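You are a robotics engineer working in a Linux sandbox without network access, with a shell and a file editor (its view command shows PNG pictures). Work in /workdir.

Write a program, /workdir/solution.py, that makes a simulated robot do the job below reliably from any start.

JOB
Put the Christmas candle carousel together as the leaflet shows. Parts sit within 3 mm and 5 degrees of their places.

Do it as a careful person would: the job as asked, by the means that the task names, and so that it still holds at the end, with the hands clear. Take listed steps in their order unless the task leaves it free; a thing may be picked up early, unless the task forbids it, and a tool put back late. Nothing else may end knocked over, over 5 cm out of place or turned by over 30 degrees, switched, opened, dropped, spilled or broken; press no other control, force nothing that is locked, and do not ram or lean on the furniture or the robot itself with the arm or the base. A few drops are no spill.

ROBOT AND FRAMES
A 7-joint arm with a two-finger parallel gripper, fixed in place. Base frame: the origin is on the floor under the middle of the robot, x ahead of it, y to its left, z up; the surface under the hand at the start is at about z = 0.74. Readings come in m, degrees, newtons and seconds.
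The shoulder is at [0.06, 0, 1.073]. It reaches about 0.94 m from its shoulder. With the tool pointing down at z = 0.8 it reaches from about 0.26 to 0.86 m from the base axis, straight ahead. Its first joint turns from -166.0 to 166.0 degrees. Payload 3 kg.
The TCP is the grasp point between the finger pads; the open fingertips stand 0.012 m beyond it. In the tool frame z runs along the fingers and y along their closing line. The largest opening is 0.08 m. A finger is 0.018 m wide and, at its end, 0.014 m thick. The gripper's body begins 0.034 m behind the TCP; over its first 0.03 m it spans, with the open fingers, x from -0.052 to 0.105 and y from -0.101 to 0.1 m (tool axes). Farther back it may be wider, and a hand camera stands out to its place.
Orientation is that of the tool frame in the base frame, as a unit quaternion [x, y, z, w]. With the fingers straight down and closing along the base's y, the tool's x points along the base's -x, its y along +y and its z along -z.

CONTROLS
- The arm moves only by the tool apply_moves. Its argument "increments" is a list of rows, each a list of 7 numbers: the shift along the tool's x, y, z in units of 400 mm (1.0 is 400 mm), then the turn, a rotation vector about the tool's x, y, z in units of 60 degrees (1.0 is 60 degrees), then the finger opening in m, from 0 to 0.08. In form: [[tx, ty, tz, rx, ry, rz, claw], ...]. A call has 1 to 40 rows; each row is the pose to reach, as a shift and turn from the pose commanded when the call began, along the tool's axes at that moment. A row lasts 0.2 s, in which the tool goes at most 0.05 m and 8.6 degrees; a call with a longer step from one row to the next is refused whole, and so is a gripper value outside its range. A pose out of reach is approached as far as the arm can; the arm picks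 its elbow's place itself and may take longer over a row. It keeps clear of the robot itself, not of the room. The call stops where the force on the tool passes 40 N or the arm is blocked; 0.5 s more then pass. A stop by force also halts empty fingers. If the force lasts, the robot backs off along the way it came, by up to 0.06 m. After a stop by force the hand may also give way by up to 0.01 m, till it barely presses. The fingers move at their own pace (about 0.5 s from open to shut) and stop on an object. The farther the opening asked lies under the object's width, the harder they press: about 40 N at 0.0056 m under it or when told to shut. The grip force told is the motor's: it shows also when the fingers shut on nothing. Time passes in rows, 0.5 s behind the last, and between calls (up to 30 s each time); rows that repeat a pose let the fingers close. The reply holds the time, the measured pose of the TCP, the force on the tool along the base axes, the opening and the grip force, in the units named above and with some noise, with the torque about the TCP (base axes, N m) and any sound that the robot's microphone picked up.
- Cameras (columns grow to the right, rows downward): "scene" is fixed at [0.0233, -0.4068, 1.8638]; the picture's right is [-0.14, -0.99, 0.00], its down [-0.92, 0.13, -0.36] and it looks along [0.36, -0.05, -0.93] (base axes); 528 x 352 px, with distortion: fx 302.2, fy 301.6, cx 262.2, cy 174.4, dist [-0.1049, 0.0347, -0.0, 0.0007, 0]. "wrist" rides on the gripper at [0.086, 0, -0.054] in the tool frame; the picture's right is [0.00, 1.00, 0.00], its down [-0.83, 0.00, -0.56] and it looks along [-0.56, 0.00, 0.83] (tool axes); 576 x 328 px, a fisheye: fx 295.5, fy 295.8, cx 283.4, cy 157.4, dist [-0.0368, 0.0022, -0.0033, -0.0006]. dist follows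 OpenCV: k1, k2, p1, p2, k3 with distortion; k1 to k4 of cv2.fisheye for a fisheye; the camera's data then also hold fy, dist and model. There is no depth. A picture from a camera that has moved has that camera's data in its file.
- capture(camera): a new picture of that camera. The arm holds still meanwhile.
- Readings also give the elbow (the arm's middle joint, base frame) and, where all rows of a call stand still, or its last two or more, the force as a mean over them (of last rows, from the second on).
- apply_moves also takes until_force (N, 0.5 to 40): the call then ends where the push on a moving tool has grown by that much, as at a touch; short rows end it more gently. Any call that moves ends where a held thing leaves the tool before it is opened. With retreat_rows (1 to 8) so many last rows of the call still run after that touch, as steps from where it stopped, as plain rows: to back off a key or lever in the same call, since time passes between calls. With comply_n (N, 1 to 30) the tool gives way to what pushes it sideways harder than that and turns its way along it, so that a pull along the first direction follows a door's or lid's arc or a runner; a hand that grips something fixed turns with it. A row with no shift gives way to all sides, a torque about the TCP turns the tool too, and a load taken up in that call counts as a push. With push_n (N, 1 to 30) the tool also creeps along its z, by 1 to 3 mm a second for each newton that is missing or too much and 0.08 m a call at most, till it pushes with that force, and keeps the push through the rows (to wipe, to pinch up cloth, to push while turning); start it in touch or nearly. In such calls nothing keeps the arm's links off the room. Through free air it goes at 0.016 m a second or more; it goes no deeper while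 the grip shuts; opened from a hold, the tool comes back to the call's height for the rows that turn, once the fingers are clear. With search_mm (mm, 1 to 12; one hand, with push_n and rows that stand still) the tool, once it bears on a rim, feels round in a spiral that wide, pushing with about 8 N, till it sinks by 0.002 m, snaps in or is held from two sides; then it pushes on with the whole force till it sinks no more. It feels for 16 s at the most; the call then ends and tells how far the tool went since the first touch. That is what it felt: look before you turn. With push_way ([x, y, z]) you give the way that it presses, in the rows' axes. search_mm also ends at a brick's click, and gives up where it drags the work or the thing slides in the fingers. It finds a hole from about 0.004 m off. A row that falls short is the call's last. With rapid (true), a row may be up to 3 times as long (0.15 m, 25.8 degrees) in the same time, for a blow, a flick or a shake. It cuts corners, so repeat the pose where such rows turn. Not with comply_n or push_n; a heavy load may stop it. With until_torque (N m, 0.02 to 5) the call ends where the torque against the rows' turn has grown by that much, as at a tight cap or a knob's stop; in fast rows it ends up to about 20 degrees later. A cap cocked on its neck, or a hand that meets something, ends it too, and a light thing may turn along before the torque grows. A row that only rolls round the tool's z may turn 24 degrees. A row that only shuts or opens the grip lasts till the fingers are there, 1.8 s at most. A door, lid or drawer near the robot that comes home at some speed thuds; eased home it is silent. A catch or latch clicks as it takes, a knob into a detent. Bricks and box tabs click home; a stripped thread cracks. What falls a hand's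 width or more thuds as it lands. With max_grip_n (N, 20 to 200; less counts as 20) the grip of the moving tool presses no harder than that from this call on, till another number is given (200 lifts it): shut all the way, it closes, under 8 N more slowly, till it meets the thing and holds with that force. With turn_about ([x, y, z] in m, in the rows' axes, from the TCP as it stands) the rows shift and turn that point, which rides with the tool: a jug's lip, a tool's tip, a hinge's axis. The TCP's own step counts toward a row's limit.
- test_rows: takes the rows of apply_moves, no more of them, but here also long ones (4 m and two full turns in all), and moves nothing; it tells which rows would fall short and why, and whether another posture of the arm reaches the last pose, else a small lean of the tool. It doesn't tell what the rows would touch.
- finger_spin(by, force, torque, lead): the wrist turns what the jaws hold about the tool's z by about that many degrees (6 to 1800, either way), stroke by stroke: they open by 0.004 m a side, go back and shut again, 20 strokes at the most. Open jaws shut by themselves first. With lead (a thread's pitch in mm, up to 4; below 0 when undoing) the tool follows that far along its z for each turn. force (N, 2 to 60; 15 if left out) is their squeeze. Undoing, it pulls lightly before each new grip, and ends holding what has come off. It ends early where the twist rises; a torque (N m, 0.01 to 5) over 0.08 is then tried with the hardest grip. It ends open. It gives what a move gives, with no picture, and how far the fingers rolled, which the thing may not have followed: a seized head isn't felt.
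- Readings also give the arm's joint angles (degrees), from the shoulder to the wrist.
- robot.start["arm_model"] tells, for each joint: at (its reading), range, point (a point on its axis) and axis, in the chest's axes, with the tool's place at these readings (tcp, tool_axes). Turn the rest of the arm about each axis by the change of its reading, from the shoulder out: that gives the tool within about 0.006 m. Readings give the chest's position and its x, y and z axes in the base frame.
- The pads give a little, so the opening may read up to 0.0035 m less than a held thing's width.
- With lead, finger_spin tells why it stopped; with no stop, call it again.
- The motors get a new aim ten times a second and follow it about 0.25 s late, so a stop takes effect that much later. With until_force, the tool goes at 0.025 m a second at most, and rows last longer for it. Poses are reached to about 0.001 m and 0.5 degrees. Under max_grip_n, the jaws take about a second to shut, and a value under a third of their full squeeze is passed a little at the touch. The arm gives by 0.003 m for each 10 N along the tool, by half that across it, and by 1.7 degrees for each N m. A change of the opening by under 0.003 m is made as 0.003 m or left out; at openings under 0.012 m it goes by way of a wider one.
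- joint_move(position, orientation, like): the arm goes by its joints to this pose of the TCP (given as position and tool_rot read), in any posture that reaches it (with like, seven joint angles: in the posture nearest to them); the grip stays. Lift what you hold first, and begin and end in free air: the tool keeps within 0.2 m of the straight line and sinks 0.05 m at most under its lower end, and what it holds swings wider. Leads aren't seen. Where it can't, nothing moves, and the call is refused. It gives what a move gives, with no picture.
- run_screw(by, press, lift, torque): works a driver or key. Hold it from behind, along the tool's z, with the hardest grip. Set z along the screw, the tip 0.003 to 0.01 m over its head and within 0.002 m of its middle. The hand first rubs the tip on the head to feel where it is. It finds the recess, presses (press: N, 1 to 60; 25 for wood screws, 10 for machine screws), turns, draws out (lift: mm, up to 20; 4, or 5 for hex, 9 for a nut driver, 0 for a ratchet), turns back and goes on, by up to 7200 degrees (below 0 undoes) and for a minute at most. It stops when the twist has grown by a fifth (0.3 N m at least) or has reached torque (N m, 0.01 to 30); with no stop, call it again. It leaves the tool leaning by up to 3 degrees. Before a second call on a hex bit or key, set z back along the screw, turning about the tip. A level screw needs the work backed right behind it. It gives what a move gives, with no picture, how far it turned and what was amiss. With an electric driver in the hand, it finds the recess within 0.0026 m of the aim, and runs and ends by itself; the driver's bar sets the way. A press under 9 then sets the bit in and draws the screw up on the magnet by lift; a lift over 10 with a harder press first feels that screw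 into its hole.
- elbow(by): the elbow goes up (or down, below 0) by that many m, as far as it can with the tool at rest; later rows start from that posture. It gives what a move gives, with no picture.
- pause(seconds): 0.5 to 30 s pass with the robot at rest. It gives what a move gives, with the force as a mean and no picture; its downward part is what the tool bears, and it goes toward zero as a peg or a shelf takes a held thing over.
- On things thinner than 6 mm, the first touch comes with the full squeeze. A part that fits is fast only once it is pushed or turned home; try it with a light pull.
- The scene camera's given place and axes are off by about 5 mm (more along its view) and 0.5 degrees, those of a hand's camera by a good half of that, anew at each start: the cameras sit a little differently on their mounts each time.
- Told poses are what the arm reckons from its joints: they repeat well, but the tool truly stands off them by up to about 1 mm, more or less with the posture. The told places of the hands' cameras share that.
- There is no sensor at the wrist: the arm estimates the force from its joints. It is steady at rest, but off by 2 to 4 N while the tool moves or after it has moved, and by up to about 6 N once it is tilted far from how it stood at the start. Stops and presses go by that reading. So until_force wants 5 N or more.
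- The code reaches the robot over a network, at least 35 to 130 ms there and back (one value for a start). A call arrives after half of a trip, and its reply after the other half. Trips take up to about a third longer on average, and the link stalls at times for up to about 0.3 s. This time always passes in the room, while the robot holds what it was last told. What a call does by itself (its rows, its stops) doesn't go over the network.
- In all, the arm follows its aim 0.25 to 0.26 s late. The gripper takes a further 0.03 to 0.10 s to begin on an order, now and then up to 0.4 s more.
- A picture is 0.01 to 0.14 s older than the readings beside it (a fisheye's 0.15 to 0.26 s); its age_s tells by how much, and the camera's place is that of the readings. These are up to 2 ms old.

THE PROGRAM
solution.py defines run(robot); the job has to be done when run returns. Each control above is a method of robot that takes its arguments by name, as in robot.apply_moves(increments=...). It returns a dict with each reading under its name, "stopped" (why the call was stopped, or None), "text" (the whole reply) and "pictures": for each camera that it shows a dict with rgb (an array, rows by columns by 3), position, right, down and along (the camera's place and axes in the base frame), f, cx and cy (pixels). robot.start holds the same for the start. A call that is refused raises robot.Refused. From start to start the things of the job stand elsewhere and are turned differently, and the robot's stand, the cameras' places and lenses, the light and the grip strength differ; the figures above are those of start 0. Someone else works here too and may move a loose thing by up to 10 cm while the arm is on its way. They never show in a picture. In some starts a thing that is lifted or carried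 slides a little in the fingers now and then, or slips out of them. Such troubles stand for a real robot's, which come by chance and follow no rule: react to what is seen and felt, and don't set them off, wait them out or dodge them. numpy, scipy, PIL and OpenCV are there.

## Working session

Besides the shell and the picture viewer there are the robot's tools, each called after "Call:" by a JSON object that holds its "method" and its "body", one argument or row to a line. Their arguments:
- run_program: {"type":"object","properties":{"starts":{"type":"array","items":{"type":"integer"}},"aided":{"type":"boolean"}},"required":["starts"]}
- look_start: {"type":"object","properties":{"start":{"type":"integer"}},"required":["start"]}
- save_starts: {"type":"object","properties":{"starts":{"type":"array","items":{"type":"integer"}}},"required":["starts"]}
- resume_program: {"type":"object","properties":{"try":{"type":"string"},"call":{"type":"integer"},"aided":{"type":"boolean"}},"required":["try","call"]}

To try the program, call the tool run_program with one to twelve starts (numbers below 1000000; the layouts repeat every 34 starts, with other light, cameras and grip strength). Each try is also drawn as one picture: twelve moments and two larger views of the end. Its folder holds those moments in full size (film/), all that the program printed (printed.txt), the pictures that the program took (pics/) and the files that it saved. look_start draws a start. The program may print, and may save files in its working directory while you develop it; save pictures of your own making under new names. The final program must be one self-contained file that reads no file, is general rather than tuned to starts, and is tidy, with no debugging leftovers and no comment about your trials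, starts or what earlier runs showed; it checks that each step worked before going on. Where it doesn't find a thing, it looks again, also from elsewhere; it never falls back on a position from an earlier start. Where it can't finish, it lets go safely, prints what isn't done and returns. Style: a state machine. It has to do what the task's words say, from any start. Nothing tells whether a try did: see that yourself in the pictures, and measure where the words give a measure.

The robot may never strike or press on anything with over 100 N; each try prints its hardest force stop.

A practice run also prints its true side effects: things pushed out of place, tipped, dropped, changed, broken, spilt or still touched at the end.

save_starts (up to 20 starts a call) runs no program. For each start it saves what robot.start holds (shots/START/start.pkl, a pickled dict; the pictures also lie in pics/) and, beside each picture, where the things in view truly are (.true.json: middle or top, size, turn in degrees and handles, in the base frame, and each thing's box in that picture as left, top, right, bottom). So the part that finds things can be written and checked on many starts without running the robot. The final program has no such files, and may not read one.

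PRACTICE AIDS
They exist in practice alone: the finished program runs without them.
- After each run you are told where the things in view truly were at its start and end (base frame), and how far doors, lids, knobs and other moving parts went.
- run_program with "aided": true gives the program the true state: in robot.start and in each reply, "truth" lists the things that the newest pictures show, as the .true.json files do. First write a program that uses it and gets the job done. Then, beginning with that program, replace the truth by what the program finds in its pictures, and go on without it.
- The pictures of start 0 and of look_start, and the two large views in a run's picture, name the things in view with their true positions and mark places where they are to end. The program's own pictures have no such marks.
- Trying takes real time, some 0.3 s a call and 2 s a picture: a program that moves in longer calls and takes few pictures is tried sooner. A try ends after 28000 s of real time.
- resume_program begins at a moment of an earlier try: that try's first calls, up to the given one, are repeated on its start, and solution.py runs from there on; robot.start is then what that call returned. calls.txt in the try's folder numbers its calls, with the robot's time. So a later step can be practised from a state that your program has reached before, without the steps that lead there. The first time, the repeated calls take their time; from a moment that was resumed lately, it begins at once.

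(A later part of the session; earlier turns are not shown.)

```bash
cd /workdir && cat src/d_view.py src/e_fit.py
```

```text
# ---------------------------------------------------------------- pictures

# Mean and spread of log(red / green), log(green / blue) and log(brightness), the table cloth being zero.
PAINTS = {
    GREEN: ((0.02, 0.00, -0.2), (0.08, 0.07, 0.45)),
    WOOD: ((0.42, 0.19, 0.22), (0.06, 0.09, 0.38)),
    BROWN: ((0.71, 0.13, -0.2), (0.10, 0.11, 0.50)),
    RED: ((1.30, -0.09, -0.4), (0.26, 0.11, 0.50)),
    BLUE: ((-0.15, -0.62, -0.6), (0.15, 0.18, 0.45)),
    WHITE: ((0.25, -0.10, 0.30), (0.05, 0.07, 0.35)),
    BLACK: ((0.23, -0.14, -0.8), (0.07, 0.07, 0.45)),
    BRASS: ((0.52, 0.66, -0.2), (0.15, 0.28, 0.65)),
    HOLE: ((0.95, 0.00, -1.3), (0.60, 0.25, 0.50)),
    STEEL: ((0.35, -0.02, -0.1), (0.15, 0.16, 0.60)),
    TOP: ((0.42, 0.19, 0.0), (0.07, 0.10, 0.5)),
    OTHER: ((0.40, 0.00, 0.0), (9.0, 9.0, 9.0)),
}
PAINT_MEAN, PAINT_SPREAD = (np.array([PAINTS[k][i] for k in sorted(PAINTS)], np.float32) for i in (0, 1))
USUAL_CLOTH = np.array([-0.26, 0.15, 4.7], np.float32)


def tones(rgb):
    log = np.log(np.maximum(rgb, 0) + 8)
    return np.stack([log[..., 0] - log[..., 1], log[..., 1] - log[..., 2],
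                     np.log(np.maximum(rgb.mean(-1), 0) + 8)], -1)


def pixel_grid(low, high, step):
    return np.stack(np.meshgrid(np.arange(low[0], high[0], step), np.arange(low[1], high[1], step)), -1).reshape(-1, 2)


class View:
    """A picture with its lens and pose; for the wrist camera also the tool's pose and opening."""

    def __init__(self, picture, camera=None, tool=None, opening=0.0, margin=2.5, table=None):
        self.rgb = np.ascontiguousarray(picture["rgb"], np.float32)
        self.size = np.array(self.rgb.shape[1::-1])
        self.focal = np.array([picture["f"], picture.get("fy", picture["f"])])
        self.middle = np.array([picture["cx"], picture["cy"]])
        self.dist = np.array(picture.get("dist", np.zeros(5)), float)
        self.fisheye = picture.get("model") == "fisheye"
        self.camera = self.told(picture) if camera is None else camera
        self.tool, self.opening, self.table = tool, opening, table
        tone = tones(cv2.blur(self.rgb, (3, 3))[::3, ::3]).reshape(-1, 3)
        cloth = tone[(tone[:, 0] < -0.1) & (tone[:, 1] > 0.02) & (tone[:, 1] - tone[:, 0] > 0.27)]
        self.cloth = np.median(cloth, 0) if len(cloth) > 200 else USUAL_CLOTH
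        self.hand = [] if tool is None else [Body("hand", fingers_shape(opening, margin), tool)]

    def labels(self):
        """The colour class of each pixel; HAND where nothing of the room shows."""
        tone = tones(cv2.GaussianBlur(self.rgb, (3, 3), 0.6)) - self.cloth
        costs = [np.sum(((tone - mean) / spread) ** 2, -1) + 2 * np.log(spread).sum() for mean, spread in zip(PAINT_MEAN[:HOLE], PAINT_SPREAD)]
        labels = np.argmin(costs, 0).astype(np.uint8)
        pixels = pixel_grid((0, 0), self.size, 4) + 1.5
        hidden = ~self.shows(pixels, 1) | (cast(self.hand, self.eye, self.rays(pixels))[2] >= 0)
        hidden = hidden.reshape(-1, (self.size[0] + 3) // 4).repeat(4, 0).repeat(4, 1)
        labels[hidden[:self.size[1], :self.size[0]]] = HAND
        labels[[0, -1]] = labels[:, [0, -1]] = HAND
        return labels

    def cells(self, pixels):
        """Rows and columns of pixels; those outside the picture fall on its rim."""
        cells = np.clip(pixels + 0.5, 0, self.size - 1).astype(int)
        return cells[..., 1], cells[..., 0]

    def cover(self, body, others=(), most=1500):
        """Pixels where the body should show, and its colours there."""
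        corners = self.project(place(body.pose, body.shape.points[::7]))
        low, high = np.clip([corners.min(0) - 1, corners.max(0) + 2], 0, self.size).astype(int)
        pixels = pixel_grid(low, high, 1 + int(np.sqrt(np.prod(high - low) / most)))
        _, colour, index = cast([body, *others], self.eye, self.rays(pixels))
        return pixels[index == 0], colour[index == 0]

    @staticmethod
    def told(picture):
        axes = np.array([picture["right"], picture["down"], picture["along"]], float).T
        return pose(picture["position"], Rotation.from_matrix(axes).as_matrix())

    @property
    def eye(self):
        return self.camera[:3, 3]

    def lens(self, points):
        """Pixels of points given in the camera's frame."""
        x, y, z, k = points[..., 0], points[..., 1], points[..., 2], self.dist
        if self.fisheye:
            r = np.hypot(x, y) + 1e-12
            a = np.minimum(np.arctan2(r, z), 1.5)
            s = a * a
            scale = a * (1 + s * (k[0] + s * (k[1] + s * (k[2] + s * k[3])))) / r
            return np.stack([x * scale, y * scale], -1) * self.focal + self.middle
        z = np.maximum(z, 0.5 * np.hypot(x, y) + 1e-9)
        x, y = x / z, y / z
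        s = x * x + y * y
        scale = 1 + s * (k[0] + s * (k[1] + s * k[4]))
        return np.stack([x * scale + 2 * k[2] * x * y + k[3] * (s + 2 * x * x),
                         y * scale + k[2] * (s + 2 * y * y) + 2 * k[3] * x * y], -1) * self.focal + self.middle

    def project(self, points):
        return self.lens(local(self.camera, points))

    def rays(self, pixels):
        ideal = (pixels - self.middle) / self.focal
        for _ in range(6):
            r = np.linalg.norm(ideal, axis=-1, keepdims=True) + 1e-12
            a = r if self.fisheye else np.arctan(r)
            rays = np.concatenate([ideal * np.sin(a) / r, np.cos(a)], -1)
            ideal = ideal + 1.08 * (pixels - self.lens(rays)) / self.focal
        return rays @ self.camera[:3, :3].T

    def on_level(self, pixels, height):
        rays = self.rays(pixels)
        return self.eye + rays * (height - self.eye[2]) / np.minimum(rays[..., 2:], -1e-3)

    def shows(self, pixels, margin=2):
        inside = np.all((pixels > margin) & (pixels < self.size - 1 - margin), -1)
        if self.fisheye:
            inside &= np.linalg.norm((pixels - self.middle) / self.focal, axis=-1) < 1.02
        return inside

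    def sample(self, pixels):
        flat = np.asarray(pixels, np.float32).reshape(-1, 2)
        padded = np.vstack([flat, np.zeros((1024 - len(flat) % 1024, 2), np.float32)]).reshape(-1, 1024, 2)
        rgb = cv2.remap(self.rgb, padded, None, cv2.INTER_LINEAR, borderMode=cv2.BORDER_REPLICATE)
        return rgb.reshape(-1, 3)[:len(flat)].reshape(np.shape(pixels)[:-1] + (3,))

    def likeness(self, rgb, colour):
        """From 0 to 1: how well these pixel values suit a colour class."""
        gap = (tones(rgb) - self.cloth - PAINT_MEAN[colour]) / PAINT_SPREAD[colour]
        return 1 / (1 + (np.sum(gap * gap, -1) / 8) ** 2)


# ---------------------------------------------------------------- fitting shapes to edges

BLUR = 0.4
Edges = namedtuple("Edges", "points normals outward pixels found")


def visible_edges(view, body, others):
    """Outline points of a body with one colour on one side and another on the other."""
    points, tangents = body.shape.outline(local(body.pose, view.eye))
    pixels = view.project(place(body.pose, points))
    along = view.project(place(body.pose, points + 1e-4 * tangents)) - pixels
    normals = unit(along)[:, ::-1] * (1, -1)
    depth = np.linalg.norm(place(body.pose, points) - view.eye, axis=1)
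    index = np.flatnonzero(view.shows(pixels, 5) & (np.linalg.norm(along, axis=1) * depth > 3e-5 * view.focal[0]))
    ray = unit(place(body.pose, points[index]) - view.eye)
    step = view.rays(pixels[index] + normals[index]) - view.rays(pixels[index])

    def probe(bodies, offsets):
        found = cast(bodies, view.eye, unit(np.vstack([ray + offset * step for offset in offsets])))
        return (item.reshape(len(offsets), -1) for item in found)

    hit, colour, _ = probe([body], (-0.03, 0.03))
    keep = (colour[0] != colour[1]) & (np.abs(hit.min(0) - depth[index]) < 2.5 * MM)
    index, ray, step = index[keep], ray[keep], step[keep]
    hit, colour, _ = probe({body, *others, *view.hand}, (-1.8, -0.03, 0.03, 1.8))
    colour[(colour == GREEN) & (inset(view.table, view.on_level(pixels[index], TABLE)) < 0.01)] = OTHER
    keep = (colour[0] == colour[1]) & (colour[1] != colour[2]) & (colour[2] == colour[3]) & (colour.max(0) != HAND)
    keep &= hit[1:3].min(0) > depth[index] - 2.5 * MM
    index, behind = index[keep], hit[1:3, keep] > depth[index[keep]] + 2.5 * MM
    return points[index], normals[index], 1.0 * behind[1] - behind[0], pixels[index], colour[1, keep], colour[2, keep]


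def match_edges(view, body, others, reach):
    """Looks up to `reach` pixels across each expected edge for the change between its two colours."""
    points, normals, outward, pixels, before, after = visible_edges(view, body, others)
    if not len(points):
        return Edges(points, normals, outward, pixels, np.zeros(0))
    offsets = np.arange(-int(2 * reach) - 6, int(2 * reach) + 7) * 0.5
    line = pixels[:, None] + offsets[:, None] * normals[:, None]
    side = 0.7 * normals[:, None, ::-1] * (1, -1)
    profile = (view.sample(line - side) + view.sample(line + side)) / 2
    first, second = (profile[:, :-10] + profile[:, 2:-8]) / 2, (profile[:, 8:-2] + profile[:, 10:]) / 2
    slope = profile[:, 6:-4] + profile[:, 7:-3] - profile[:, 4:-6] - profile[:, 3:-7]
    offsets, rows = offsets[5:-5], np.arange(len(points))
    suits = 1.0
    for rgb, own, across in ((first, before[:, None], after[:, None]), (second, after[:, None], before[:, None])):
        suits = suits * np.where(own == OTHER, 1 - 0.8 * view.likeness(rgb, across), view.likeness(rgb, own))
    strength = np.linalg.norm(slope, axis=-1)
    peak = (strength[:, 1:-1] >= strength[:, :-2]) & (strength[:, 1:-1] >= strength[:, 2:])
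    score = (np.sqrt(strength) * suits * np.exp(-0.5 * (offsets / reach) ** 2))[:, 1:-1] * peak
    best = score.argmax(1) + 1
    left, top, right = (strength[rows, best + k] for k in (-1, 0, 1))
    offset = offsets[best] + np.clip(0.25 * (right - left) / (2 * top - left - right + 1e-6), -0.3, 0.3)
    found = np.clip(2.5 * suits[rows, best] - 0.25, 0, 1) * np.clip(top / 30 - 0.2, 0, 1) * peak[rows, best - 1]
    return Edges(points, normals, outward, pixels + offset[:, None] * normals, found)


def edge_terms(view, body, edges):
    """Pixel errors across the edges, and their slopes for a twist of the body's anchor and of the camera."""
    seen = local(view.camera, place(body.pose, edges.points))
    pixels = view.lens(seen)
    error = np.sum((pixels - edges.pixels) * edges.normals, 1)
    slope = np.stack([np.sum((view.lens(seen + 1e-5 * axis) - pixels) * edges.normals, 1) for axis in (X, Y, Z)], 1) / 1e-5
    own = slope @ view.camera[:3, :3].T @ (body.pose @ body.anchor)[:3, :3]
    return error, np.hstack([own, np.cross(local(body.anchor, edges.points), own), -slope, -np.cross(seen, slope)])


def views_of(body, views, count=5):
    """The nearest views that have the body in them."""
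    points = place(body.pose, body.shape.points[::23])
    near = [view for view in views if view.shows(view.project(points)).mean() > 0.35]
    return sorted(near, key=lambda view: np.linalg.norm(view.eye - body.centre))[:count]


def fit(views, bodies, others, reaches, mount_slack=FIRM, lead=0):
    """Moves the bodies, and the camera on its mount, till the edges meet those in the pictures. Gives the camera's move.

    The search begins `lead` slacks away from the expected poses."""
    starts, cameras = [body.pose for body in bodies], [view.camera for view in views]
    slacks = np.array([body.slack for body in bodies] + [mount_slack]) * SLACK_UNITS
    stiffness, twists = slacks.ravel() ** -2, lead * slacks

    def apply():
        for body, start, vector in zip(bodies, starts, twists):
            body.pose = body.nudged(start, twist(vector))
        for view, camera in zip(views, cameras):
            view.camera = camera @ twist(twists[-1])

    apply()
    for reach in reaches:
        matches = [(number, view, match_edges(view, body, others, reach))
                   for number, body in enumerate(bodies) for view in views_of(body, views)]
        for scale in (0.5, 0.25, 0.15):
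            normal, pull = np.diag(stiffness), stiffness * twists.ravel()
            for number, view, edges in matches:
                error, slopes = edge_terms(view, bodies[number], edges)
                weight = edges.found / (1 + (error / (scale * reach + 0.1)) ** 2) * 25 / (1 + len(error) / 80)
                block = np.r_[6 * number:6 * number + 6, -6:0]
                # Blur makes a whole outline look wider or narrower; that share of the error moves nothing.
                swell = weight * edges.outward
                weighted = slopes.T * weight - np.outer(slopes.T @ swell, swell) / (swell @ edges.outward + BLUR ** -2)
                normal[np.ix_(block, block)] += weighted @ slopes
                pull[block] += weighted @ error
            twists -= np.linalg.solve(normal, pull).reshape(-1, 6)
            apply()
    return twist(twists[-1])


def evidence(views, body, others):
    """How many of the body's edge points the pictures show where they should be, and how many they should show."""
    met, expected = 0.0, 0
    for view in views_of(body, views):
        edges = match_edges(view, body, others, 2.5)
        error, _ = edge_terms(view, body, edges)
        met, expected = met + np.sum(edges.found * np.exp(-0.5 * error ** 2)), expected + len(error)
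    return met, expected


def agreement(views, body, others):
    met, expected = evidence(views, body, others)
    return met / (expected + 6)


def refit(views, body, others, enough=0.75, tries=8):
    """Fits a body from its expected pose and, till the agreement is enough, from poses round it. Gives the best agreement."""
    expected, random = body.pose, np.random.default_rng(0)
    best, quality = expected, -1.0
    for attempt in range(tries):
        body.pose = expected
        fit(views, [body], others, (12, 6, 3, 2) if attempt else (6, 3, 2), lead=1.2 * random.normal(size=6) * (attempt > 1))
        result = agreement(views, body, others)
        if result > quality + 0.02:
            best, quality = body.pose, result
        if attempt and quality > enough:
            break
    body.pose = best
    return quality


def likenesses(view, pixels):
    """For each pixel: how well it suits each colour class."""
    return view.likeness(view.sample(pixels)[:, None], np.minimum(np.arange(HAND + 1), OTHER))


def is_gone(views, body, others):
    """Whether the pictures show the body's place, but neither its edges nor its colours."""
    gain, count = 0.0, 0
    for view in views_of(body, views):
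        rest = [other for other in (*others, *view.hand) if other is not body]
        pixels, own = view.cover(body, rest)
        behind, suits = cast(rest, view.eye, view.rays(pixels))[1], likenesses(view, pixels)
        rows = np.flatnonzero((own != behind) & (np.maximum(own, behind) < OTHER) & view.shows(pixels))
        gain, count = gain + np.sum(suits[rows, own[rows]] - 2 * suits[rows, behind[rows]]), count + len(rows)
    return count > 40 and gain < 0 and agreement(views, body, others) < 0.4


def best_move(views, movers, others, moves):
    """Of several moves of some bodies, the first of those after which their colours suit the pictures best."""
    random, scores = np.random.default_rng(0), np.linspace(1, 0, len(moves))
    points = np.vstack([place(body.pose, body.shape.points) for body in movers])
    points = np.vstack([place(move, random.choice(points, 1 + 3000 // len(moves))) for move in moves])
    for view in views:
        pixels = view.project(points)
        pixels = pixels[view.shows(pixels)]
        rays, suits = view.rays(pixels), likenesses(view, pixels)
        depth, behind, _ = cast([body for body in (*others, *view.hand) if body not in movers], view.eye, rays)
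        for number, move in enumerate(moves):
            hit, own, _ = cast(movers, local(move, view.eye), rays @ move[:3, :3])
            scores[number] += suits[np.arange(len(rays)), np.where(hit < depth, own, behind)].sum()
    return moves[scores.argmax()]
```

```bash
cd /workdir && cat src/f_find.py src/f_kit.py
```

```text
# ---------------------------------------------------------------- finding things

LEVEL, TUMBLED = (5, 5, 0.6, 0.1, 0.1, 8), (4, 4, 4, 10, 10, 8)
FOUND = 0.45
COUNTS = {name: 1 for name in SHAPES} | {"post": 4, "candle": 4, "singer": 2, "vane": 6}
PERIODS = {"leaflet": 360, "base": 90, "vane rack": 360, "post rack": 360, "turntable": 120, "hub": 60, "cross": 90, "vane": 360}

# Roll and pitch in degrees, and mm above the table, of the ways in which things are laid out, and in which they lie after a fall.
RESTS = {name: [(0, 0, 0)] for name in SHAPES} | {
    "post": [(0, 0, 6), (0, 0, 0)],
    "candle": [(0, 0, 6), (0, 0, 0)],
    "vane": [(-38, 9, 0), (0, 4, 9), (89, -11, 0), (-89, -11, 0), (160, 5, 0), (-25, -5, 8)],
}
FALLS = {
    "turntable": [(0, 106, 0), (0, 0, 22)],
    "hub": [(180, 0, 0), (0, 90, 0)],
    "cross": [(180, 0, 0)],
    "post": [(0, 90.6, 0), (0, 90.6, 18), (0, 0, 18)],
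    "candle": [(0, 90, 0), (0, 90, 18), (0, 0, 18)],
    "singer": [(0, 96.6, 0), (0, 96.6, 18), (0, 0, 18), (0, 0, 28)],
    "snowman": [(0, 96.8, 0), (0, 96.8, 18), (0, 0, 18), (0, 0, 28)],
}


def resting(shape, roll, pitch, height):
    axes = turn(Y, pitch) @ turn(X, roll)
    return pose((0, 0, TABLE + height * MM - (shape.points @ axes[2]).min()), axes)


def settled(body):
    """The body's pose with the exact tilt and height of the rest that it is near."""
    frame = body.pose
    if body.name not in PERIODS and abs(frame[2, 2]) < 0.9:
        frame = frame @ pose(axes=turn(Z, heading(-frame[2, :2])))
    for rest in RESTS[body.name] + FALLS.get(body.name, []):
        exact = resting(body.shape, *rest)
        if angle(frame[2, :3], exact[2, :3]) < 5:
            frame = turned_about(frame, body.centre, swing(frame[:3, :3] @ exact[2, :3], Z))
            rise = place(exact, body.shape.centre)[2] - body.centre[2]
            if abs(rise) < 2.8 * MM:
                return shifted(frame, rise * Z)
    return frame


def spread_out(points, count):
    """Indices of some points that lie far apart, beginning with the first."""
    chosen, gaps = [0], np.full(len(points), np.inf)
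    while len(chosen) < min(count, len(points)):
        gaps = np.minimum(gaps, np.linalg.norm(points - points[chosen[-1]], axis=1))
        chosen.append(gaps.argmax())
    return chosen


@functools.cache
def probes(shape):
    """Points inside a shape with their colours, and points just outside it."""
    if shape is SHAPES["leaflet"]:
        rim = [(0, 0), (0, -1), (0, 1)] + [(0, y) for y in np.linspace(-0.9, 0.9, 12)] + list(itertools.product(np.linspace(0.02, 0.1, 6), (-1, 1)))
        inner, outer = (np.array([(up + gap) * turn(Y, -60)[:, 0] + y * (0.211 - gap) * Y for up, y in rim]) for gap in (0.008, -0.012))
        return inner, np.full(len(rim), WHITE), outer
    margin = 4 * MM + shape.radius / 40
    points = np.random.default_rng(0).uniform(shape.low - 2 * margin, shape.high + 2 * margin, (60000, 3))
    gaps, colours = shape.distance(points)
    inner = np.flatnonzero((gaps < -0.15 * margin) & (colours < HOLE))
    inner = inner[np.argsort(np.linalg.norm(points[inner] - points[inner].mean(0), axis=1) + 5 * gaps[inner])]
    chosen = list(inner[spread_out(points[inner], 36)])
    for colour in set(colours[inner]) - {colours[inner[0]]}:
        rare = inner[colours[inner] == colour]
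        chosen += list(rare[spread_out(points[rare], 6)])
    outer = points[(gaps > margin) & (gaps < 1.4 * margin)]
    return points[chosen], colours[chosen], outer[spread_out(outer, 36)]


def table_top(views):
    """Corners of the part of the table cloth that the views show."""
    spots = np.insert(pixel_grid((-1.5, -1.5), (1.495, 1.495), 0.01), 2, TABLE, 1)
    green = np.any([view.labels[view.cells(view.project(spots))] == GREEN for view in views], 0)
    green = cv2.morphologyEx(green.reshape(300, 300).astype(np.uint8), cv2.MORPH_OPEN, np.ones((5, 5), np.uint8))
    _, patches = cv2.connectedComponents(cv2.dilate(green, np.ones((15, 15), np.uint8)))
    largest = np.bincount(patches.ravel(), green.ravel()).argmax()
    return cv2.boxPoints(cv2.minAreaRect(spots[((patches == largest) & (green > 0)).ravel(), :2].astype(np.float32)))


def inset(corners, points):
    """How far points lie within a rectangle, seen from above."""
    inward = unit(np.roll(corners, -1, 0) - corners)
    return (np.asarray(points)[..., :2] @ inward.T - np.sum(corners * inward, 1)).min(-1)


class Search:
    """Finds things in a set of views by the colours that the things already known leave unexplained."""

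    def __init__(self, views, known, table):
        self.views, self.known, self.table = views, [], table
        self.labels = [view.labels.copy() for view in views]
        self.random = np.random.default_rng(0)
        for view, labels in zip(views, self.labels):
            pixels = pixel_grid((0, 0), view.size, 1)
            beyond = view.cells(pixels[inset(table, view.on_level(pixels, TABLE)) < 0.015])
            labels[beyond] = np.where(labels[beyond] == GREEN, GREEN, HAND)
        for body in known:
            self.explain(body)

    def explain(self, body):
        self.known.append(body)
        for view, labels in zip(self.views, self.labels):
            pixels, colours = view.cover(body, most=1e9)
            cells = view.cells(pixels)
            labels[cells] = np.where(labels[cells] == colours, OTHER, labels[cells])

    def _seen(self, poses, points):
        world = points @ poses[:, :3, :3].transpose(0, 2, 1) + poses[:, None, :3, 3]
        return np.array([labels[view.cells(view.project(world))] for view, labels in zip(self.views, self.labels)])

    def _inside(self, poses, points, colours):
        seen = self._seen(poses, points)
        votes = np.where((seen == colours) & (seen != OTHER), 1, np.where(seen == GREEN, -1.0, 0.2 * (seen != HAND)))
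        return (votes.sum(0) / np.maximum((seen != HAND).sum(0), 1)).mean(1)

    def _score(self, shape, poses):
        points, colours, outer = probes(shape)
        seen = self._seen(poses, outer)
        clear = np.where(seen == GREEN, 1, 0.7 * ((seen != colours[0]) & (seen != HAND))).max(0).mean(1)
        return self._inside(poses, points, colours) + 0.7 * clear

    def _guesses(self, shape, rest, period):
        """Poses of one rest, at all places and turns, whose inner points show the right colours."""
        points, colours, _ = probes(shape)
        span = np.linalg.norm(((shape.points - points[0]) @ rest[:3, :3].T)[:, :2], axis=1).max()
        step = 2.5 * MM + span / 35
        first = place(rest, points[0])
        spots = np.insert(pixel_grid(self.table.min(0), self.table.max(0), step), 2, first[2], 1)
        spots = spots[inset(self.table, spots) > 0]
        seen = self._seen(np.eye(4)[None], spots)[:, 0]
        spots = spots[((seen == colours[0]).sum(0) > 0) & ((seen == GREEN).sum(0) < 0.26 * (seen != HAND).sum(0))]
        for body in self.known:
            spots = spots[body.shape.distance(local(body.pose, spots))[0] > 0]
        count, found = 1 + int(np.radians(period) * span / (1.4 * step)), []
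        for yaw in np.arange(count) * period / count:
            poses = np.tile(turned_about(rest, first, turn(Z, yaw)), (len(spots), 1, 1))
            poses[:, :3, 3] += spots - first
            for used, least in ((slice(1, 3), -0.1), (slice(3, 7), 0.1), (slice(0, 16), 0.36)):
                poses = poses[self._inside(poses, points[used], colours[used]) > least]
            found.append(poses)
        return np.concatenate(found)

    def _sharpen(self, body):
        """Climbs to the best colour score near the body's pose, then fits its edges. Gives the agreement."""
        for scale in (1, 0.8, 0.6, 0.4):
            twists = self.random.normal(size=(150, 6)) * body.slack * SLACK_UNITS * scale
            twists[:, 3:] *= min(1, 0.06 / body.shape.radius)
            moves = np.tile(np.eye(4), (len(twists), 1, 1))
            moves[:, :3, 3], moves[:, :3, :3] = twists[:, :3], spin(twists[:, 3:])
            scores = self._score(body.shape, body.nudged(body.pose, moves))
            body.pose = body.nudged(body.pose, twist(twists[np.argsort(-scores)[:8]].mean(0)))
        fit(self.views, [body], self.known, (5, 3, 2))
        return agreement(self.views, body, self.known)

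    def find(self, name, count, rests):
        """Up to `count` things of one kind that are not known yet."""
        shape = SHAPES[name]
        guesses = [self._guesses(shape, resting(shape, *rest), 360 if any(rest[:2]) else PERIODS.get(name, 0)) for rest in rests]
        poses, ways = np.concatenate(guesses), np.repeat(range(len(rests)), [len(guess) for guess in guesses])
        centres = poses[:, :3, :3] @ shape.centre + poses[:, :3, 3]
        scores = np.concatenate([self._score(shape, part) for part in np.array_split(poses, 1 + len(poses) // 2000)])
        found, misses = [], 0
        while len(found) < count and misses < 4 and scores.max(initial=0) > 0.8:
            gaps, top = np.linalg.norm(centres - centres[scores.argmax()], axis=1), scores.max()
            rivals = np.flatnonzero((gaps < 0.02) & (scores > top - 0.3))
            rivals = rivals[np.argsort(-scores[rivals])]
            quality, best = FOUND, None
            for index in rivals[np.sort(np.unique(ways[rivals], return_index=True)[1])]:
                body = Body(name, shape, poses[index], TUMBLED if any(rests[ways[index]][:2]) else LEVEL)
                result = self._sharpen(body)
                if result > quality:
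                    quality, best = result, body
                if quality > 0.8:
                    break
            scores[gaps < 0.012] = 0
            if best is None:
                log('   miss', name, body.centre, top)
                misses += 1
            else:
                found.append(best)
                self.explain(best)
                stale = (gaps < 2 * shape.radius) & (scores > 0.8)
                scores[stale] = self._score(shape, poses[stale])
        return found


# ---------------------------------------------------------------- the leaflet's steps and the state of the work

@dataclass(eq=False)
class Seat:
    """A part's place: its frame on the carrier, how deep the part goes on, and the angle between the turns it may have."""

    names: tuple
    carrier: str
    frame: np.ndarray
    depth: float
    period: int


STEPS = [[Seat(names, carrier, frame, depth * MM, period) for frame in frames] for names, carrier, frames, depth, period in (
    (("turntable",), "base", ring(0, 1, 0, 22), 52.2, 15),
    (("singer", "snowman"), "turntable", ring(30, 3, 0, 6), 9.4, 15),
    (("post",), "base", ring(62, 4, 0, 18), 15.6, 15),
    (("cross",), "base", ring(0, 1, 0, 123.2), 13.8, 90),
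    (("candle",), "base", ring(83, 4, 45, 18), 14.8, 15),
    (("hub",), "turntable", ring(0, 1, 30, 133.7), 15.3, 15),
    (("vane",), "hub", ring(17.5, 6, 0, 23), 16.1, 360),
)]
ROTOR = {"turntable": STEPS[1], "hub": STEPS[6]}


@functools.cache
def carousel_shape(name):
    """The room that the carousel takes once the parts of this name are on."""
    shape, frames = Shape(5), {"base": np.eye(4)}
    for seat, *_ in STEPS:
        frames[seat.names[0]] = frames[seat.carrier] @ seat.frame
        points = place(frames[seat.names[0]], SHAPES[seat.names[0]].points) / MM
        radius = np.linalg.norm(points[:, :2], axis=1).max()
        shape.lathe(WOOD, [(radius, 0), (radius, points[:, 2].max())])
        if name in seat.names:
            break
    return shape.done()


def turning(point, degrees):
    return turned_about(np.eye(4), point, turn(Z, degrees))


class Bench:
    """What is known of the table: its corners, the things on it, and which of them sit in their seats."""

    def __init__(self, table):
        self.table, self.bodies, self.seated = table, [], {}

    def named(self, *names):
        return [body for body in self.bodies if body.name in names]

    def loose(self, *names):
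        return [body for body in self.named(*names) if body not in self.seated.values()]

    def missing(self):
        return {name: count - len(self.named(name)) for name, count in COUNTS.items() if count > len(self.named(name))}

    def carrier(self, seat):
        return self.named(seat.carrier)[0]

    def open_seats(self):
        """The empty seats of the first step that is not done."""
        empty = ([seat for seat in step if seat not in self.seated] for step in STEPS)
        empty = ([seat for seat in step if seat not in self.seated] for n, step in enumerate(STEPS) if n not in SKIP) #dev
        return next(filter(None, empty), [])

    def stack(self, body):
        """The body and all that sits on it."""
        return [body] + [rider for seat, part in self.seated.items() if seat.carrier == body.name for rider in self.stack(part)]

    def move(self, body, motion):
        for rider in self.stack(body):
            rider.pose = motion @ rider.pose

    def follow(self, views, body, motions):
        self.move(body, best_move(views_of(body, views, 2) or views[-1:], self.stack(body), self.bodies, motions))

    def unseat(self, body):
        riders = self.stack(body)
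        self.seated = {seat: part for seat, part in self.seated.items() if part not in riders}

    def sits(self, body, seat):
        offset = inverse(self.carrier(seat).pose @ seat.frame) @ body.pose
        askew = abs(wrap(heading(offset[:3, 0]), seat.period)) if seat.period >= 90 else 0
        return np.linalg.norm(offset[:3, 3]) < 3 * MM and max(askew, angle(offset[:3, 2], Z)) < 5

    def locate(self, views, body):
        """Fits a body that should be near its known pose; tells whether it is there."""
        start = body.pose #dev
        if body.name in ROTOR:
            self.follow(views, body, [turning(body.position, degrees) for degrees in sorted(range(-180, 180, 6), key=abs)])
        known = body.pose
        body.expect(settled(body), (3, 3, 1, 0.2, 0.2, 4) if body.pose[2, 2] > 0.996 and body.name != "vane" else (3, 3, 1.5, 4, 3, 3))
        quality = refit(views, body, self.bodies, 0.65)
        fitted, body.pose = body.pose, known
        if quality > FOUND:
            self.move(body, fitted @ inverse(known))
        log("locate", body.name, (place(fitted, body.shape.centre) - place(start, body.shape.centre)) / MM, np.degrees(spin_of(fitted @ inverse(start))), quality)
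        return quality > FOUND

    def confirm(self, views, seat):
        """Tells whether a part sits in its seat; if not, it counts as loose from now on."""
        body = self.seated[seat]
        home = body.pose
        body.expect(home, (0.7, 0.7, 1.5, 1, 1, 2))
        astray = refit(views, body, self.bodies, 0.6) > 0.6 and not self.sits(body, seat)
        log("confirm", body.name, (inverse(home) @ body.pose)[:3, 3] / MM, np.degrees(spin_of(inverse(home) @ body.pose)), agreement(views, body, self.bodies), astray, is_gone(views, body, self.bodies))
        if not astray:
            body.pose = home
        if astray or is_gone(views, body, self.bodies):
            self.unseat(body)
        return seat in self.seated

    def seek(self, views):
        """Looks for all that is missing: as it was laid out, else as it may have fallen."""
        search = Search(views, self.bodies, self.table)
        for rests in (RESTS, FALLS):
            for name, count in self.missing().items():
                if name in rests:
                    self.bodies += search.find(name, count, rests[name])

    def review(self, views):
        """Follows what has moved, and seeks what is no longer where it was."""
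        for base in self.named("base"):
            if views_of(base, views) and not self.locate(views, base):
                for reach in (0.125, 0.025):
                    self.follow(views, base, [pose((*shift, 0)) for shift in pixel_grid((-5, -5), (6, 6), 1) * reach / 5])
                self.follow(views, base, [turning(base.position, degrees) for degrees in range(-45, 45, 5)])
                self.locate(views, base)
        for seat in itertools.chain(*STEPS):
            if seat in self.seated and views_of(self.seated[seat], views):
                if self.seated[seat].name in ROTOR:
                    self.locate(views, self.seated[seat])
                self.confirm(views, seat)
        for body in self.loose(*set(SHAPES) - {"base"}):
            if evidence(views, body, self.bodies)[1] > 30 and not self.locate(views, body):
                self.bodies.remove(body)
        if self.missing():
            log("missing", self.missing())
            self.seek(views)
        for seat in itertools.chain(*STEPS):
            for body in self.loose(*seat.names):
                if seat not in self.seated and self.named(seat.carrier) and self.sits(body, seat):
                    self.seated[seat] = body
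```

```bash
cd /workdir && cat src/g_arm.py src/h_plan.py
```

```text
# ---------------------------------------------------------------- the arm

class Trouble(Exception):
    """A step did not work out."""


def hand_axes(azimuth, lean=0.0):
    """Fingers down, camera looking toward the azimuth; a positive lean swings the fingers that way."""
    return turn(Z, azimuth) @ turn(Y, -lean) @ np.diag([-1.0, 1.0, -1.0])


class Kinematics:
    """Forward and inverse kinematics for many postures at once; angles in degrees."""

    def __init__(self, start):
        model, chest = start["arm_model"], np.array(start["chest position"])
        self.zero = np.array(model["at"], float)
        self.low, self.high = np.array(model["range"], float).T
        self.points, self.axes = np.array(model["point"]) + chest, unit(model["axis"])
        self.tool = pose(start["position"], Rotation.from_quat(start["tool_rot"]).as_matrix())
        self.shoulder = self.points[0]

    def forward(self, joints):
        """Tool poses, and a point and the direction of each joint's axis."""
        angles = np.radians(np.atleast_2d(joints) - self.zero)
        frames = np.tile(np.eye(4), (len(angles), 1, 1))
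        step, points, axes = frames.copy(), [], []
        for point, axis, a in zip(self.points, self.axes, angles.T[:, :, None, None]):
            points.append(frames[:, :3, :3] @ point + frames[:, :3, 3])
            axes.append(frames[:, :3, :3] @ axis)
            skew = np.cross(np.eye(3), axis)
            step[:, :3, :3] = np.eye(3) + np.sin(a) * skew + (1 - np.cos(a)) * (skew @ skew)
            step[:, :3, 3] = point - step[:, :3, :3] @ point
            frames = frames @ step
        return frames @ self.tool, np.stack(points, 1), np.stack(axes, 1)

    def strain(self, joints):
        """Per joint: how awkward a posture is."""
        near_limit = np.maximum(0, 1 - np.minimum(joints - self.low, self.high - joints) / (20, 20, 20, 14, 20, 25, 25))
        result = 3 * near_limit ** 2 + (joints / (1e3, 1e3, 50, 1e3, 75, 1e3, 1e3)) ** 2
        result[..., 3] += 3 * np.maximum(0, np.maximum((52 - joints[..., 3]) / 25, (joints[..., 3] - 158) / 14)) ** 2
        result[..., 5] += 0.5 * np.exp(-(joints[..., 5] / 15) ** 2)
        return result

    def solve(self, goals, joints, rounds=36):
        """Postures near the given ones that reach the goals, and their strain (infinite where none does)."""
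        goals, joints = np.array(goals), np.array(joints, float)
        low, high, free = self.low + (3, 3, 3, 25, 3, 4, 10), self.high - (4, 4, 4, 4, 4, 4, 10), np.ones(joints.shape)
        for count in range(rounds):
            tools, points, axes = self.forward(joints)
            twists = Rotation.from_matrix(goals[:, :3, :3] @ tools[:, :3, :3].transpose(0, 2, 1)).as_rotvec()
            error = np.hstack([goals[:, :3, 3] - tools[:, :3, 3], 0.3 * twists])
            slopes = np.concatenate([np.cross(axes, tools[:, None, :3, 3] - points), 0.3 * axes], 2) * free[:, :, None]
            ease = 2 * (self.strain(joints - 0.5) - self.strain(joints + 0.5)) * (count < rounds - 6)
            ease /= np.maximum(1, np.abs(ease).max(1, keepdims=True) / 0.15)
            wanted = error - np.einsum("njk,nj->nk", slopes, ease)
            square = slopes.transpose(0, 2, 1) @ slopes + 2e-4 * np.eye(6)
            step = ease + (slopes @ np.linalg.solve(square, wanted[:, :, None]))[:, :, 0]
            step *= np.minimum(1, 0.4 / (np.abs(step).max(1, keepdims=True) + 1e-9))
            moved = joints + np.degrees(step)
            joints = np.clip(moved, low, high)
            free = (moved > low) & (moved < high)
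        return joints, np.where(np.linalg.norm(error, axis=1) < 0.5 * MM, self.strain(joints).sum(1), np.inf)

    def postures(self, goals):
        """The easiest posture for each goal, and its strain."""
        goals = np.array(goals)
        bearing, seeds = heading((goals[:, :3, 3] - self.shoulder).T), []
        roll = wrap(bearing - heading(goals[:, :3, 1].T) + 135) - 45
        for side, pitch in ((0, 25), (-1, 25), (1, 25), (-1, -25), (1, -25)):
            seed = np.tile([60.0 * side, pitch, -65 * side, 130, 1.4 * pitch * side, 50, 0], (len(goals), 1))
            seed[:, 0] += bearing
            seed[:, 6] = np.clip(roll, self.low[6] + 15, self.high[6] - 15)
            seeds.append(seed)
        joints, strain = self.solve(np.tile(goals, (len(seeds), 1, 1)), np.vstack(seeds))
        best = strain.reshape(len(seeds), -1).argmin(0) * len(goals) + np.arange(len(goals))
        return joints[best], strain[best]


class Arm:
    """Moves the tool to poses in the base frame and keeps the newest readings."""

    def __init__(self, robot):
        self.robot = robot
        self.kinematics = Kinematics(robot.start)
        self.claw = 0.08
        self._read(robot.start)
        self.aim = self.tool

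    def _read(self, reply):
        self.tool = pose(reply["position"], Rotation.from_quat(reply["tool_rot"]).as_matrix())
        self.joints = np.array(reply["joint angles"], float)
        self.force = np.array(reply.get("mean force", reply["contact_force"]), float) #dev
        self.opening = reply["width"]
        self.text = reply["text"]
        self.short = "out of reach" in self.text
        self.stopped = reply["stopped"]
        log("HEARD", [line for line in self.text.split("\n") if "sound" in line.lower() or "heard" in line.lower()]) if "sound" in self.text.lower() or "heard" in self.text.lower() else 0
        if self.stopped or self.short:
            self.aim = self.tool

    def _rows(self, goals, **options):
        steps = [inverse(self.aim) @ goal for goal in goals]
        rows = [[*map(float, step[:3, 3] / 0.4), *map(float, np.degrees(spin_of(step)) / 60), float(self.claw)]
                for step in steps]
        reply = self.robot.apply_moves(increments=rows, **options)
        path, self.aim = [self.aim, *goals], goals[-1]
        self._read(reply)
        if "on the row's line" in self.text:
            self.aim = min(map(self._nearest, path, goals), key=lambda frame: apart(frame, self.tool))

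    def _nearest(self, start, end):
        way = (end - start)[:3, 3]
        return between(start, end, np.clip((self.tool - start)[:3, 3] @ way / (way @ way + 1e-12), 0, 1))

    def glide(self, *goals, step=0.042, degrees=7.5, rest=0, **options):
        """Goes through the goals in straight lines; tells whether it got to the last."""
        path = [self.aim]
        for goal in goals:
            start = path[-1]
            distance, bend = apart(start, goal)
            count = max(1, int(np.ceil(max(distance / step, bend / degrees))))
            path += [between(start, goal, (k + 1) / count) for k in range(count)]
        path = path[1:] + path[-1:] * rest
        for first in range(0, len(path), 40):
            self._rows(path[first:first + 40], **options)
            if self.stopped or self.short:
                return False
        return True

    def move(self, *goals, **options):
        """Like glide, through what should be free air."""
        if goals and not self.glide(*goals, **options):
            raise Trouble(self.stopped or "the pose is out of reach")

    def jump(self, goal, joints):
        """Goes by the joints, a long way in stages."""
        stages = np.linspace(self.joints, joints, 2 + int(np.abs((joints - self.joints) / (50, 60, 60, 80, 120, 90, 200)).max()))[1:]
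        for tool, like in zip([*self.kinematics.forward(stages)[0][:-1], goal], stages):
            reply = self.robot.joint_move(position=tool[:3, 3].tolist(), like=like.tolist(),
                                          orientation=Rotation.from_matrix(tool[:3, :3]).as_quat().tolist())
            self.aim = tool
            self._read(reply)
            if self.stopped:
                raise Trouble(self.stopped)

    def rest(self):
        self._read(self.robot.pause(seconds=0.5))

    def fingers(self, opening, rest=1):
        self.claw = min(0.08, opening)
        self.glide(self.aim, rest=rest)


# ---------------------------------------------------------------- planning

# The tool's pose in the part's frame before and after the fingers shut, the part's width there, and a price.
Grip = namedtuple("Grip", "before after width cost")
# A part's pose in a seat or, with no seat, on the table.
Goal = namedtuple("Goal", "seat pose cost")
Plan = namedtuple("Plan", "cost part grip pick_joints seat goal goal_joints")
PLAY, STANDOFF = 10 * MM, 60 * MM


def grips(spot, width, cost, azimuths=range(0, 360, 15), leans=(0, 15, -15, 30, -30, 45), frames=(np.eye(4),), rolls=(0,)):
    """Grips at a spot (mm) in each frame; `rolls` are angles about its x axis that the shutting fingers put right."""
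    result = []
    for frame, azimuth, lean, roll in itertools.product(frames, azimuths, leans, rolls):
        tool = pose(turn(Z, azimuth) @ spot * MM, hand_axes(azimuth, lean))
        result.append(Grip(frame @ pose(axes=turn(X, roll)) @ tool, frame @ tool, width * MM, cost + (lean / 35) ** 2 + (roll / 16) ** 2))
    return result


BLOCK = pose((22 * MM, 0, 6.8 * MM))
GRIPS = {
    "turntable": grips((0, 0, 122), 16, 0),
    "singer": grips((0, 0, 46), 15, 0, leans=(0, 20, 35, 40, 45)),
    "snowman": grips((0, 0, 41), 17.6, 0, leans=(0, 20, 35, 40, 45)),
    "post": grips((0, 0, 97), 17.6, 0),
    "cross": grips((0, 0, 14), 13, 0, (0,), (0,), ring(38, 4)) + grips((0, 0, 16), 13, 1.5, (0, 180), (0, 15, -15), ring(38, 4)),
    "candle": grips((0, 0, 55), 13.6, 0),
    "hub": grips((0, 0, 17), 53.8, 0),
    "vane": [grip for height in (7, 9) for grip in grips((0, 0, height), 11.6, (height - 7) / 4, (0,), (0, 10, -10), (BLOCK,),
                                                         (0, 7, -7, 14, -14, 19, 25, 30))],
}

# All grips, with those that serve only to lay a part down elsewhere; and the rests in which it may be let go there, with prices.
ALL_GRIPS = GRIPS | {
    "vane": GRIPS["vane"] + grips((0, 0, 8), 11.6, 0.5, (0, 180), (0, 10, -10, 22, -22), (BLOCK,), (0, 10, -10, 20, 30))
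    + grips((0, 0, 7), 13.2, 0.5, (0, 180), (0, 15, -15), [BLOCK @ pose(axes=turn(X, roll)) for roll in (90, -90)], (0, 14, -14))
    + grips((0, 0, 15.2), 39.9, 1, (90, 270), (0,), (BLADE @ pose((15.2 * MM, 0, 0)),))
    + grips((0, 0, 10.7), 9.6, 1.5, (0, 180), (0,), [pose((0, 0, -13 * MM), turn(X, roll) @ turn(Z, 90)) for roll in (90, -90)], (11, -11))
    + grips((0, 0, 0), 9.6, 0.5, (90, 270), (45, -45, 60, -60), (pose((0, 0, -16 * MM), turn(X, 180)),)),
}
RELEASES = {"vane": {(-25, 12, 1): 0.0, (-18, 12, 1): 0.3, (-8, 10, 1): 1.5, (-89, -5, 2): 5.0, (89, -5, 2): 5.0}}


def skin(xs, ys, zs, spacing):
    """Points on the faces of a box; sizes in mm."""
    grid = np.stack(np.meshgrid(*(np.linspace(a, b, 2 + int(abs(b - a) / spacing)) for a, b in (xs, ys, zs))), -1)
    outer = np.ones(grid.shape[:3], bool)
    outer[1:-1, 1:-1, 1:-1] = False
    return grid[outer] * MM


FINGER_POINTS = np.vstack([skin((-9, 9), (0, 14), (-10, 12), 6), skin((-10, 10), (6, 20), (-20, -14), 7), skin((-10, 10), (10, 27), (-34, -25), 7)])
HAND_POINTS = np.vstack([skin((-21, 21), (-101, 101), (-60, -34), 9), skin((-31, 31), (-102, 102), (-100, -68), 12),
                         skin((-52, -20), (-16, 16), (-82, -46), 9), skin((72, 106), (-15, 15), (-90, -53), 9),
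                         skin((30, 72), (-15, 15), (-100, -78), 12), skin((-44, 44), (-90, 44), (-210, -106), 22)])
BALL_POINTS = unit(skin((-1, 1), (-1, 1), (-1, 1), 1.5))


class Relief:
    """The heights of all that stands on the table, grown sideways by each of several margins."""

    CELL, MARGINS, COSTS = 2 * MM, np.array([2, 4, 8, 20]) * MM, np.array([np.inf, 3.0, 1.0, 0.25, 0.0])

    def __init__(self, bodies, table):
        self.corner = table.min(0) - 0.05
        heights = np.full(((table.max(0) + 0.05 - self.corner) / self.CELL).astype(int), TABLE, np.float32)
        self.maps = [heights]
        for body in bodies:
            points = place(body.pose, body.shape.points)
            low, high = np.transpose(self.cells(np.array([points.min(0), points.max(0)])))
            cells, eye = pixel_grid(low, high + 1, 1), body.centre + 100 * Z
            rays = unit(np.insert(self.corner + cells * self.CELL, 2, TABLE, 1) - eye)
            heights[tuple(cells.T)] = np.maximum(heights[tuple(cells.T)], eye[2] + rays[:, 2] * cast([body], eye, rays)[0])
        self.maps = [cv2.dilate(heights, cv2.getStructuringElement(cv2.MORPH_ELLIPSE, (2 * round(margin / self.CELL) + 1,) * 2))
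                     for margin in self.MARGINS]

    def cells(self, points):
        cells = np.clip((points[..., :2] - self.corner) / self.CELL + 0.5, 0, np.array(self.maps[0].shape) - 1).astype(int)
        return cells[..., 0], cells[..., 1]

    def cost(self, points, headroom=1.0):
        """The price of each set of points for coming near things; `headroom` is the share of a margin needed above them."""
        cells = self.cells(points)
        return self.COSTS[sum((points[..., 2] - heights[cells]).min(-1) > max(MM, headroom * margin)
                              for heights, margin in zip(self.maps, self.MARGINS))]

    def arm_cost(self, kinematics, joints):
        _, points, axes = kinematics.forward(joints)
        elbow, wrist, last = points[:, 3], points[:, 5], points[:, 6] - 0.1 * axes[:, 6]
        centres = [last, wrist + 0.065 * axes[:, 5], wrist - 0.065 * axes[:, 5]] + [wrist + share * (elbow - wrist) for share in (0, 0.2, 0.4, 0.7)]
        return self.cost((np.stack(centres, 1)[:, :, None] + 0.07 * BALL_POINTS).reshape(len(joints), -1, 3))


def placed(tools, points):
    return points @ tools[:, :3, :3].transpose(0, 2, 1) + tools[:, None, :3, 3]


def finger_points(openings):
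    finger = FINGER_POINTS + np.reshape(openings, (-1, 1, 1)) / 2 * Y
    return np.concatenate([finger, finger * (1, -1, 1)], 1)


def stand_off(tool):
    """The pose from which the open fingers slide down along their pads to this one."""
    return shifted(tool, STANDOFF * unit(Z - tool[2, 1] * tool[:3, 1]))


class Planner:
    """Chooses parts, grips, seats and ways so that the arm is at ease and keeps clear of things."""

    SPIN_COST = 1.0

    def __init__(self, kinematics, bench):
        self.kinematics, self.bench = kinematics, bench
        self.random = np.random.default_rng(0)

    def relief(self, without=(), extra=()):
        return Relief([body for body in (*self.bench.bodies, *extra) if body not in without], self.bench.table)

    def rate(self, relief, tools, openings):
        """The price of each tool pose, and the posture in which the arm stands off from it."""
        _, first, back = np.unique(np.round(tools.reshape(-1, 16) + 0.1234567, 4), axis=0, return_index=True, return_inverse=True)
        tools, openings = tools[first], openings[first]
        costs, joints = np.full(len(tools), np.inf), np.zeros((len(tools), 7))
        for part in np.array_split(np.flatnonzero(tools[:, 2, 2] < -0.3), 1 + len(tools) // 300):
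            costs[part] = (relief.cost(placed(tools[part], finger_points(openings[part])), 0)
                           + relief.cost(placed(tools[part], HAND_POINTS), 0.5))
        free = np.flatnonzero(np.isfinite(costs))
        if len(free):
            low, low_strain = self.kinematics.postures(tools[free])
            above = np.array([stand_off(tool) for tool in tools[free]])
            joints[free], strain = self.kinematics.solve(above, low, 16)
            costs[free] += np.maximum(strain, low_strain) + relief.arm_cost(self.kinematics, low)
            costs[free[np.isinf(relief.cost(placed(above, HAND_POINTS), 0.5))]] = np.inf
        return costs[back], joints[back]

    def best(self, parts, goals, choices, whim=0.0):
        """The cheapest plan to bring one of some like parts to one of the goals; `whim` is a random extra price on grips."""
        before, after, widths, prices = map(np.array, zip(*choices))
        prices = prices + whim * self.random.random(len(prices)) + np.array([[goal.cost] for goal in goals])
        tools = np.concatenate([goal.pose @ after for goal in goals])
        goal_costs, goal_joints = self.rate(self.relief(parts[:1] * (len(parts) == 1)), tools, np.tile(widths + PLAY, len(goals)))
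        plans = []
        for part in parts:
            pick_costs, pick_joints = 0.0, [None]
            if part in self.bench.bodies:
                pick_costs, pick_joints = self.rate(self.relief([part]), settled(part) @ before, widths + PLAY)
            costs = goal_costs.reshape(prices.shape) + prices + pick_costs
            goal, grip = np.unravel_index(costs.argmin(), costs.shape)
            plans.append(Plan(costs.min(), part, choices[grip], pick_joints[grip], *goals[goal][:2], goal_joints[costs.argmin()]))
        return cheapest(plans)

    def turn_costs(self, name, frame, seats):
        """For each seat of the turntable or hub, and each 15 degrees of its turn: how much dearer it is to fill than at best."""
        relief = self.relief(self.bench.stack(self.bench.named(name)[0]), [Body(name, SHAPES[name], frame)])
        first = ROTOR[name][0]
        _, after, widths, prices = map(np.array, zip(*GRIPS[first.names[-1]]))
        tools = np.concatenate([frame @ turned @ first.frame @ after for turned in ring(0, 24)])
        costs = np.minimum(20, (self.rate(relief, tools, np.tile(widths + PLAY, 24))[0].reshape(24, -1) + prices).min(1))
        log("turn costs", name, costs.round(1).tolist())
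        return np.array([np.roll(costs, -round(heading(seat.frame[:3, 0]) / 15)) for seat in seats]) - costs.min()

    def spin_for(self, seats):
        """By how many degrees to turn the turntable so that a figure's seat is easy to reach."""
        costs = self.turn_costs("turntable", self.bench.carrier(seats[0]).pose, seats)
        turns = wrap(15.0 * np.arange(24))
        best = np.argmin(np.minimum(costs, self.SPIN_COST).sum(0) + np.abs(turns) / 2000)
        return turns[best] if costs[:, 0].min() > self.SPIN_COST else 0.0

    def seat_goals(self, seats):
        name, carrier = seats[0].names[0], self.bench.carrier(seats[0])
        turns = ring(0, 360 // seats[0].period)
        costs = np.zeros(len(turns))
        if name in ROTOR:
            later = self.turn_costs(name, carrier.pose @ seats[0].frame, ROTOR[name])
            costs = np.minimum(later, self.SPIN_COST if name == "turntable" else np.inf).sum(0)
        return [Goal(seat, carrier.pose @ seat.frame @ turned, cost) for seat in seats for turned, cost in zip(turns, costs - costs.min())]

    def table_goals(self, part):
        """Poses for a part at the roomiest spot in easy reach."""
        table = self.bench.table
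        spots = np.insert(pixel_grid(table.min(0), table.max(0), 0.02), 2, TABLE, 1)
        others = np.vstack([place(body.pose, body.shape.points[::9]) for body in self.bench.bodies if body is not part])
        room = np.minimum(KDTree(others[:, :2]).query(spots[:, :2])[0], inset(table, spots))
        reach = np.linalg.norm((spots - self.kinematics.shoulder)[:, :2], axis=1)
        way = np.linalg.norm(spots - part.centre, axis=1)
        spot = spots[np.argmax(np.minimum(room, 0.13) - 1.5 * (reach - 0.5) ** 2 - 0.03 * way)]
        frames = [(turned @ resting(part.shape, *rest), cost)
                  for turned in ring(0, 12) for rest, cost in RELEASES.get(part.name, {(0, 0, 0): 0.0}).items()]
        return [Goal(None, shifted(frame, (spot - place(frame, part.shape.centre)) * (1, 1, 0)), cost) for frame, cost in frames]

    def lay_aside(self, part, whim):
        return self.best([part], self.table_goals(part), ALL_GRIPS[part.name], whim)

    def crowded(self, part):
        """Whether a part that can be gripped now will be too near the carousel for that when its turn comes."""
        base = self.bench.named("base")[0]
        if np.linalg.norm(part.centre - base.centre) > 0.26:
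            return False
        before, _, widths, prices = map(np.array, zip(*ALL_GRIPS[part.name]))
        now, later = (np.min(prices + self.rate(self.relief([part], extra), settled(part) @ before, widths + PLAY)[0])
                      for extra in ([], [Body("carousel", carousel_shape(part.name), base.pose)]))
        return later > now + 3

    def topple(self, vane):
        """For a vane on its edge: a path on which the shut fingers lay it flat, and the posture to begin in; else None."""
        frame = settled(vane)
        if abs(frame[2, 1]) < 0.9:
            return None
        edge = place(frame @ BLADE, np.array([80, -21 * np.sign(frame[2, 1]), 0]) * MM)
        way, relief, choices = heading(-frame[:3, 2]), self.relief([vane]), []
        for azimuth, half in ((0, 9), (90, 14), (180, 9), (270, 14)):
            path = np.array([pose(edge + ((ahead - half) * toward(way) + (up + 12) * Z) * MM, hand_axes(way + azimuth))
                             for ahead, up in ((-28 if frame[2, 1] > 0 else 0, 31), (8, 30), (20, 24), (28, 14))])
            costs, joints = self.rate(relief, path, np.zeros(len(path)))
            choices.append((costs.max(), path, joints[0]))
        cost, path, joints = min(choices, key=lambda choice: choice[0])
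        return (path, joints) if np.isfinite(cost) else None

    def ladder(self, relief, points, tool, joints):
        """Poses with postures that lead up from a tool pose: straight up or, where that strains the arm, toward its middle reach."""
        shoulder, rungs = self.kinematics.shoulder, [(tool, joints)]
        easings = np.array(list(itertools.product((0, 0.015, 0.035), (0, 0.25))))
        while tool[2, 3] < TABLE + 0.42:
            outward = (tool[:3, 3] - 0.2 * tool[:3, 2] - shoulder) * (1, 1, 0)
            aside, upright = unit(0.48 * unit(outward) - outward), spin_of(swing(tool[:3, 2], -Z))
            tools = np.array([pose(tool[:3, 3] + 0.04 * Z + shift * aside, spin(share * upright) @ tool[:3, :3]) for shift, share in easings])
            postures, strain = self.kinematics.solve(tools, [joints] * len(tools), 12)
            costs = strain + easings @ (30, 2)
            costs[1:] += 4 * relief.cost(placed(tools[1:], points) - 0.02 * Z)
            costs[np.abs(postures - joints).max(1) > 30] = np.inf
            if np.isinf(costs.min()):
                break
            tool, joints = tools[costs.argmin()], postures[costs.argmin()]
            rungs.append((tool, joints))
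        return rungs

    def route(self, start, end, load, floor):
        """Poses that lead up from the start, poses with postures between which the joints swing clear, and poses down to the end."""
        relief, points = self.relief(), np.vstack([HAND_POINTS, finger_points(0.08)[0], finger_points(0.02)[0], load])
        ladders = [self.ladder(relief, points, *start), self.ladder(relief, points, *end)]
        best, least = None, np.inf
        for detour, height in itertools.product((False, True), np.arange(floor, TABLE + 0.46, 0.04)):
            up, down = (rungs[:1 + sum(tool[2, 3] < height for tool, _ in rungs)] for rungs in ladders)
            stops = [up[-1], down[-1]]
            if detour:
                high = [(heading(tool[:2, 3] - self.kinematics.shoulder[:2]), 0, 0, 105, 0, 75, joints[6]) for tool, joints in stops]
                stops[1:1] = zip(self.kinematics.forward(high)[0], np.array(high))
            path = np.vstack([np.linspace(first[1], second[1], 40) for first, second in zip(stops, stops[1:])])
            nearness = relief.cost(placed(self.kinematics.forward(path)[0], points), 2).max()
            cost = 4 * nearness + 0.3 * relief.arm_cost(self.kinematics, path).max() + 0.5 * detour + height - floor
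            if cost < least:
                best, least = ([tool for tool, _ in up], stops[1:], [tool for tool, _ in down[::-1]]), cost
            if cost < 0.5:
                break
        if least > 5:
            raise Trouble("the arm finds no clear way")
        log("route", least, len(best[1])) if least > 0.5 else 0
        return best


def cheapest(plans):
    return min(plans, key=lambda plan: plan.cost)
```

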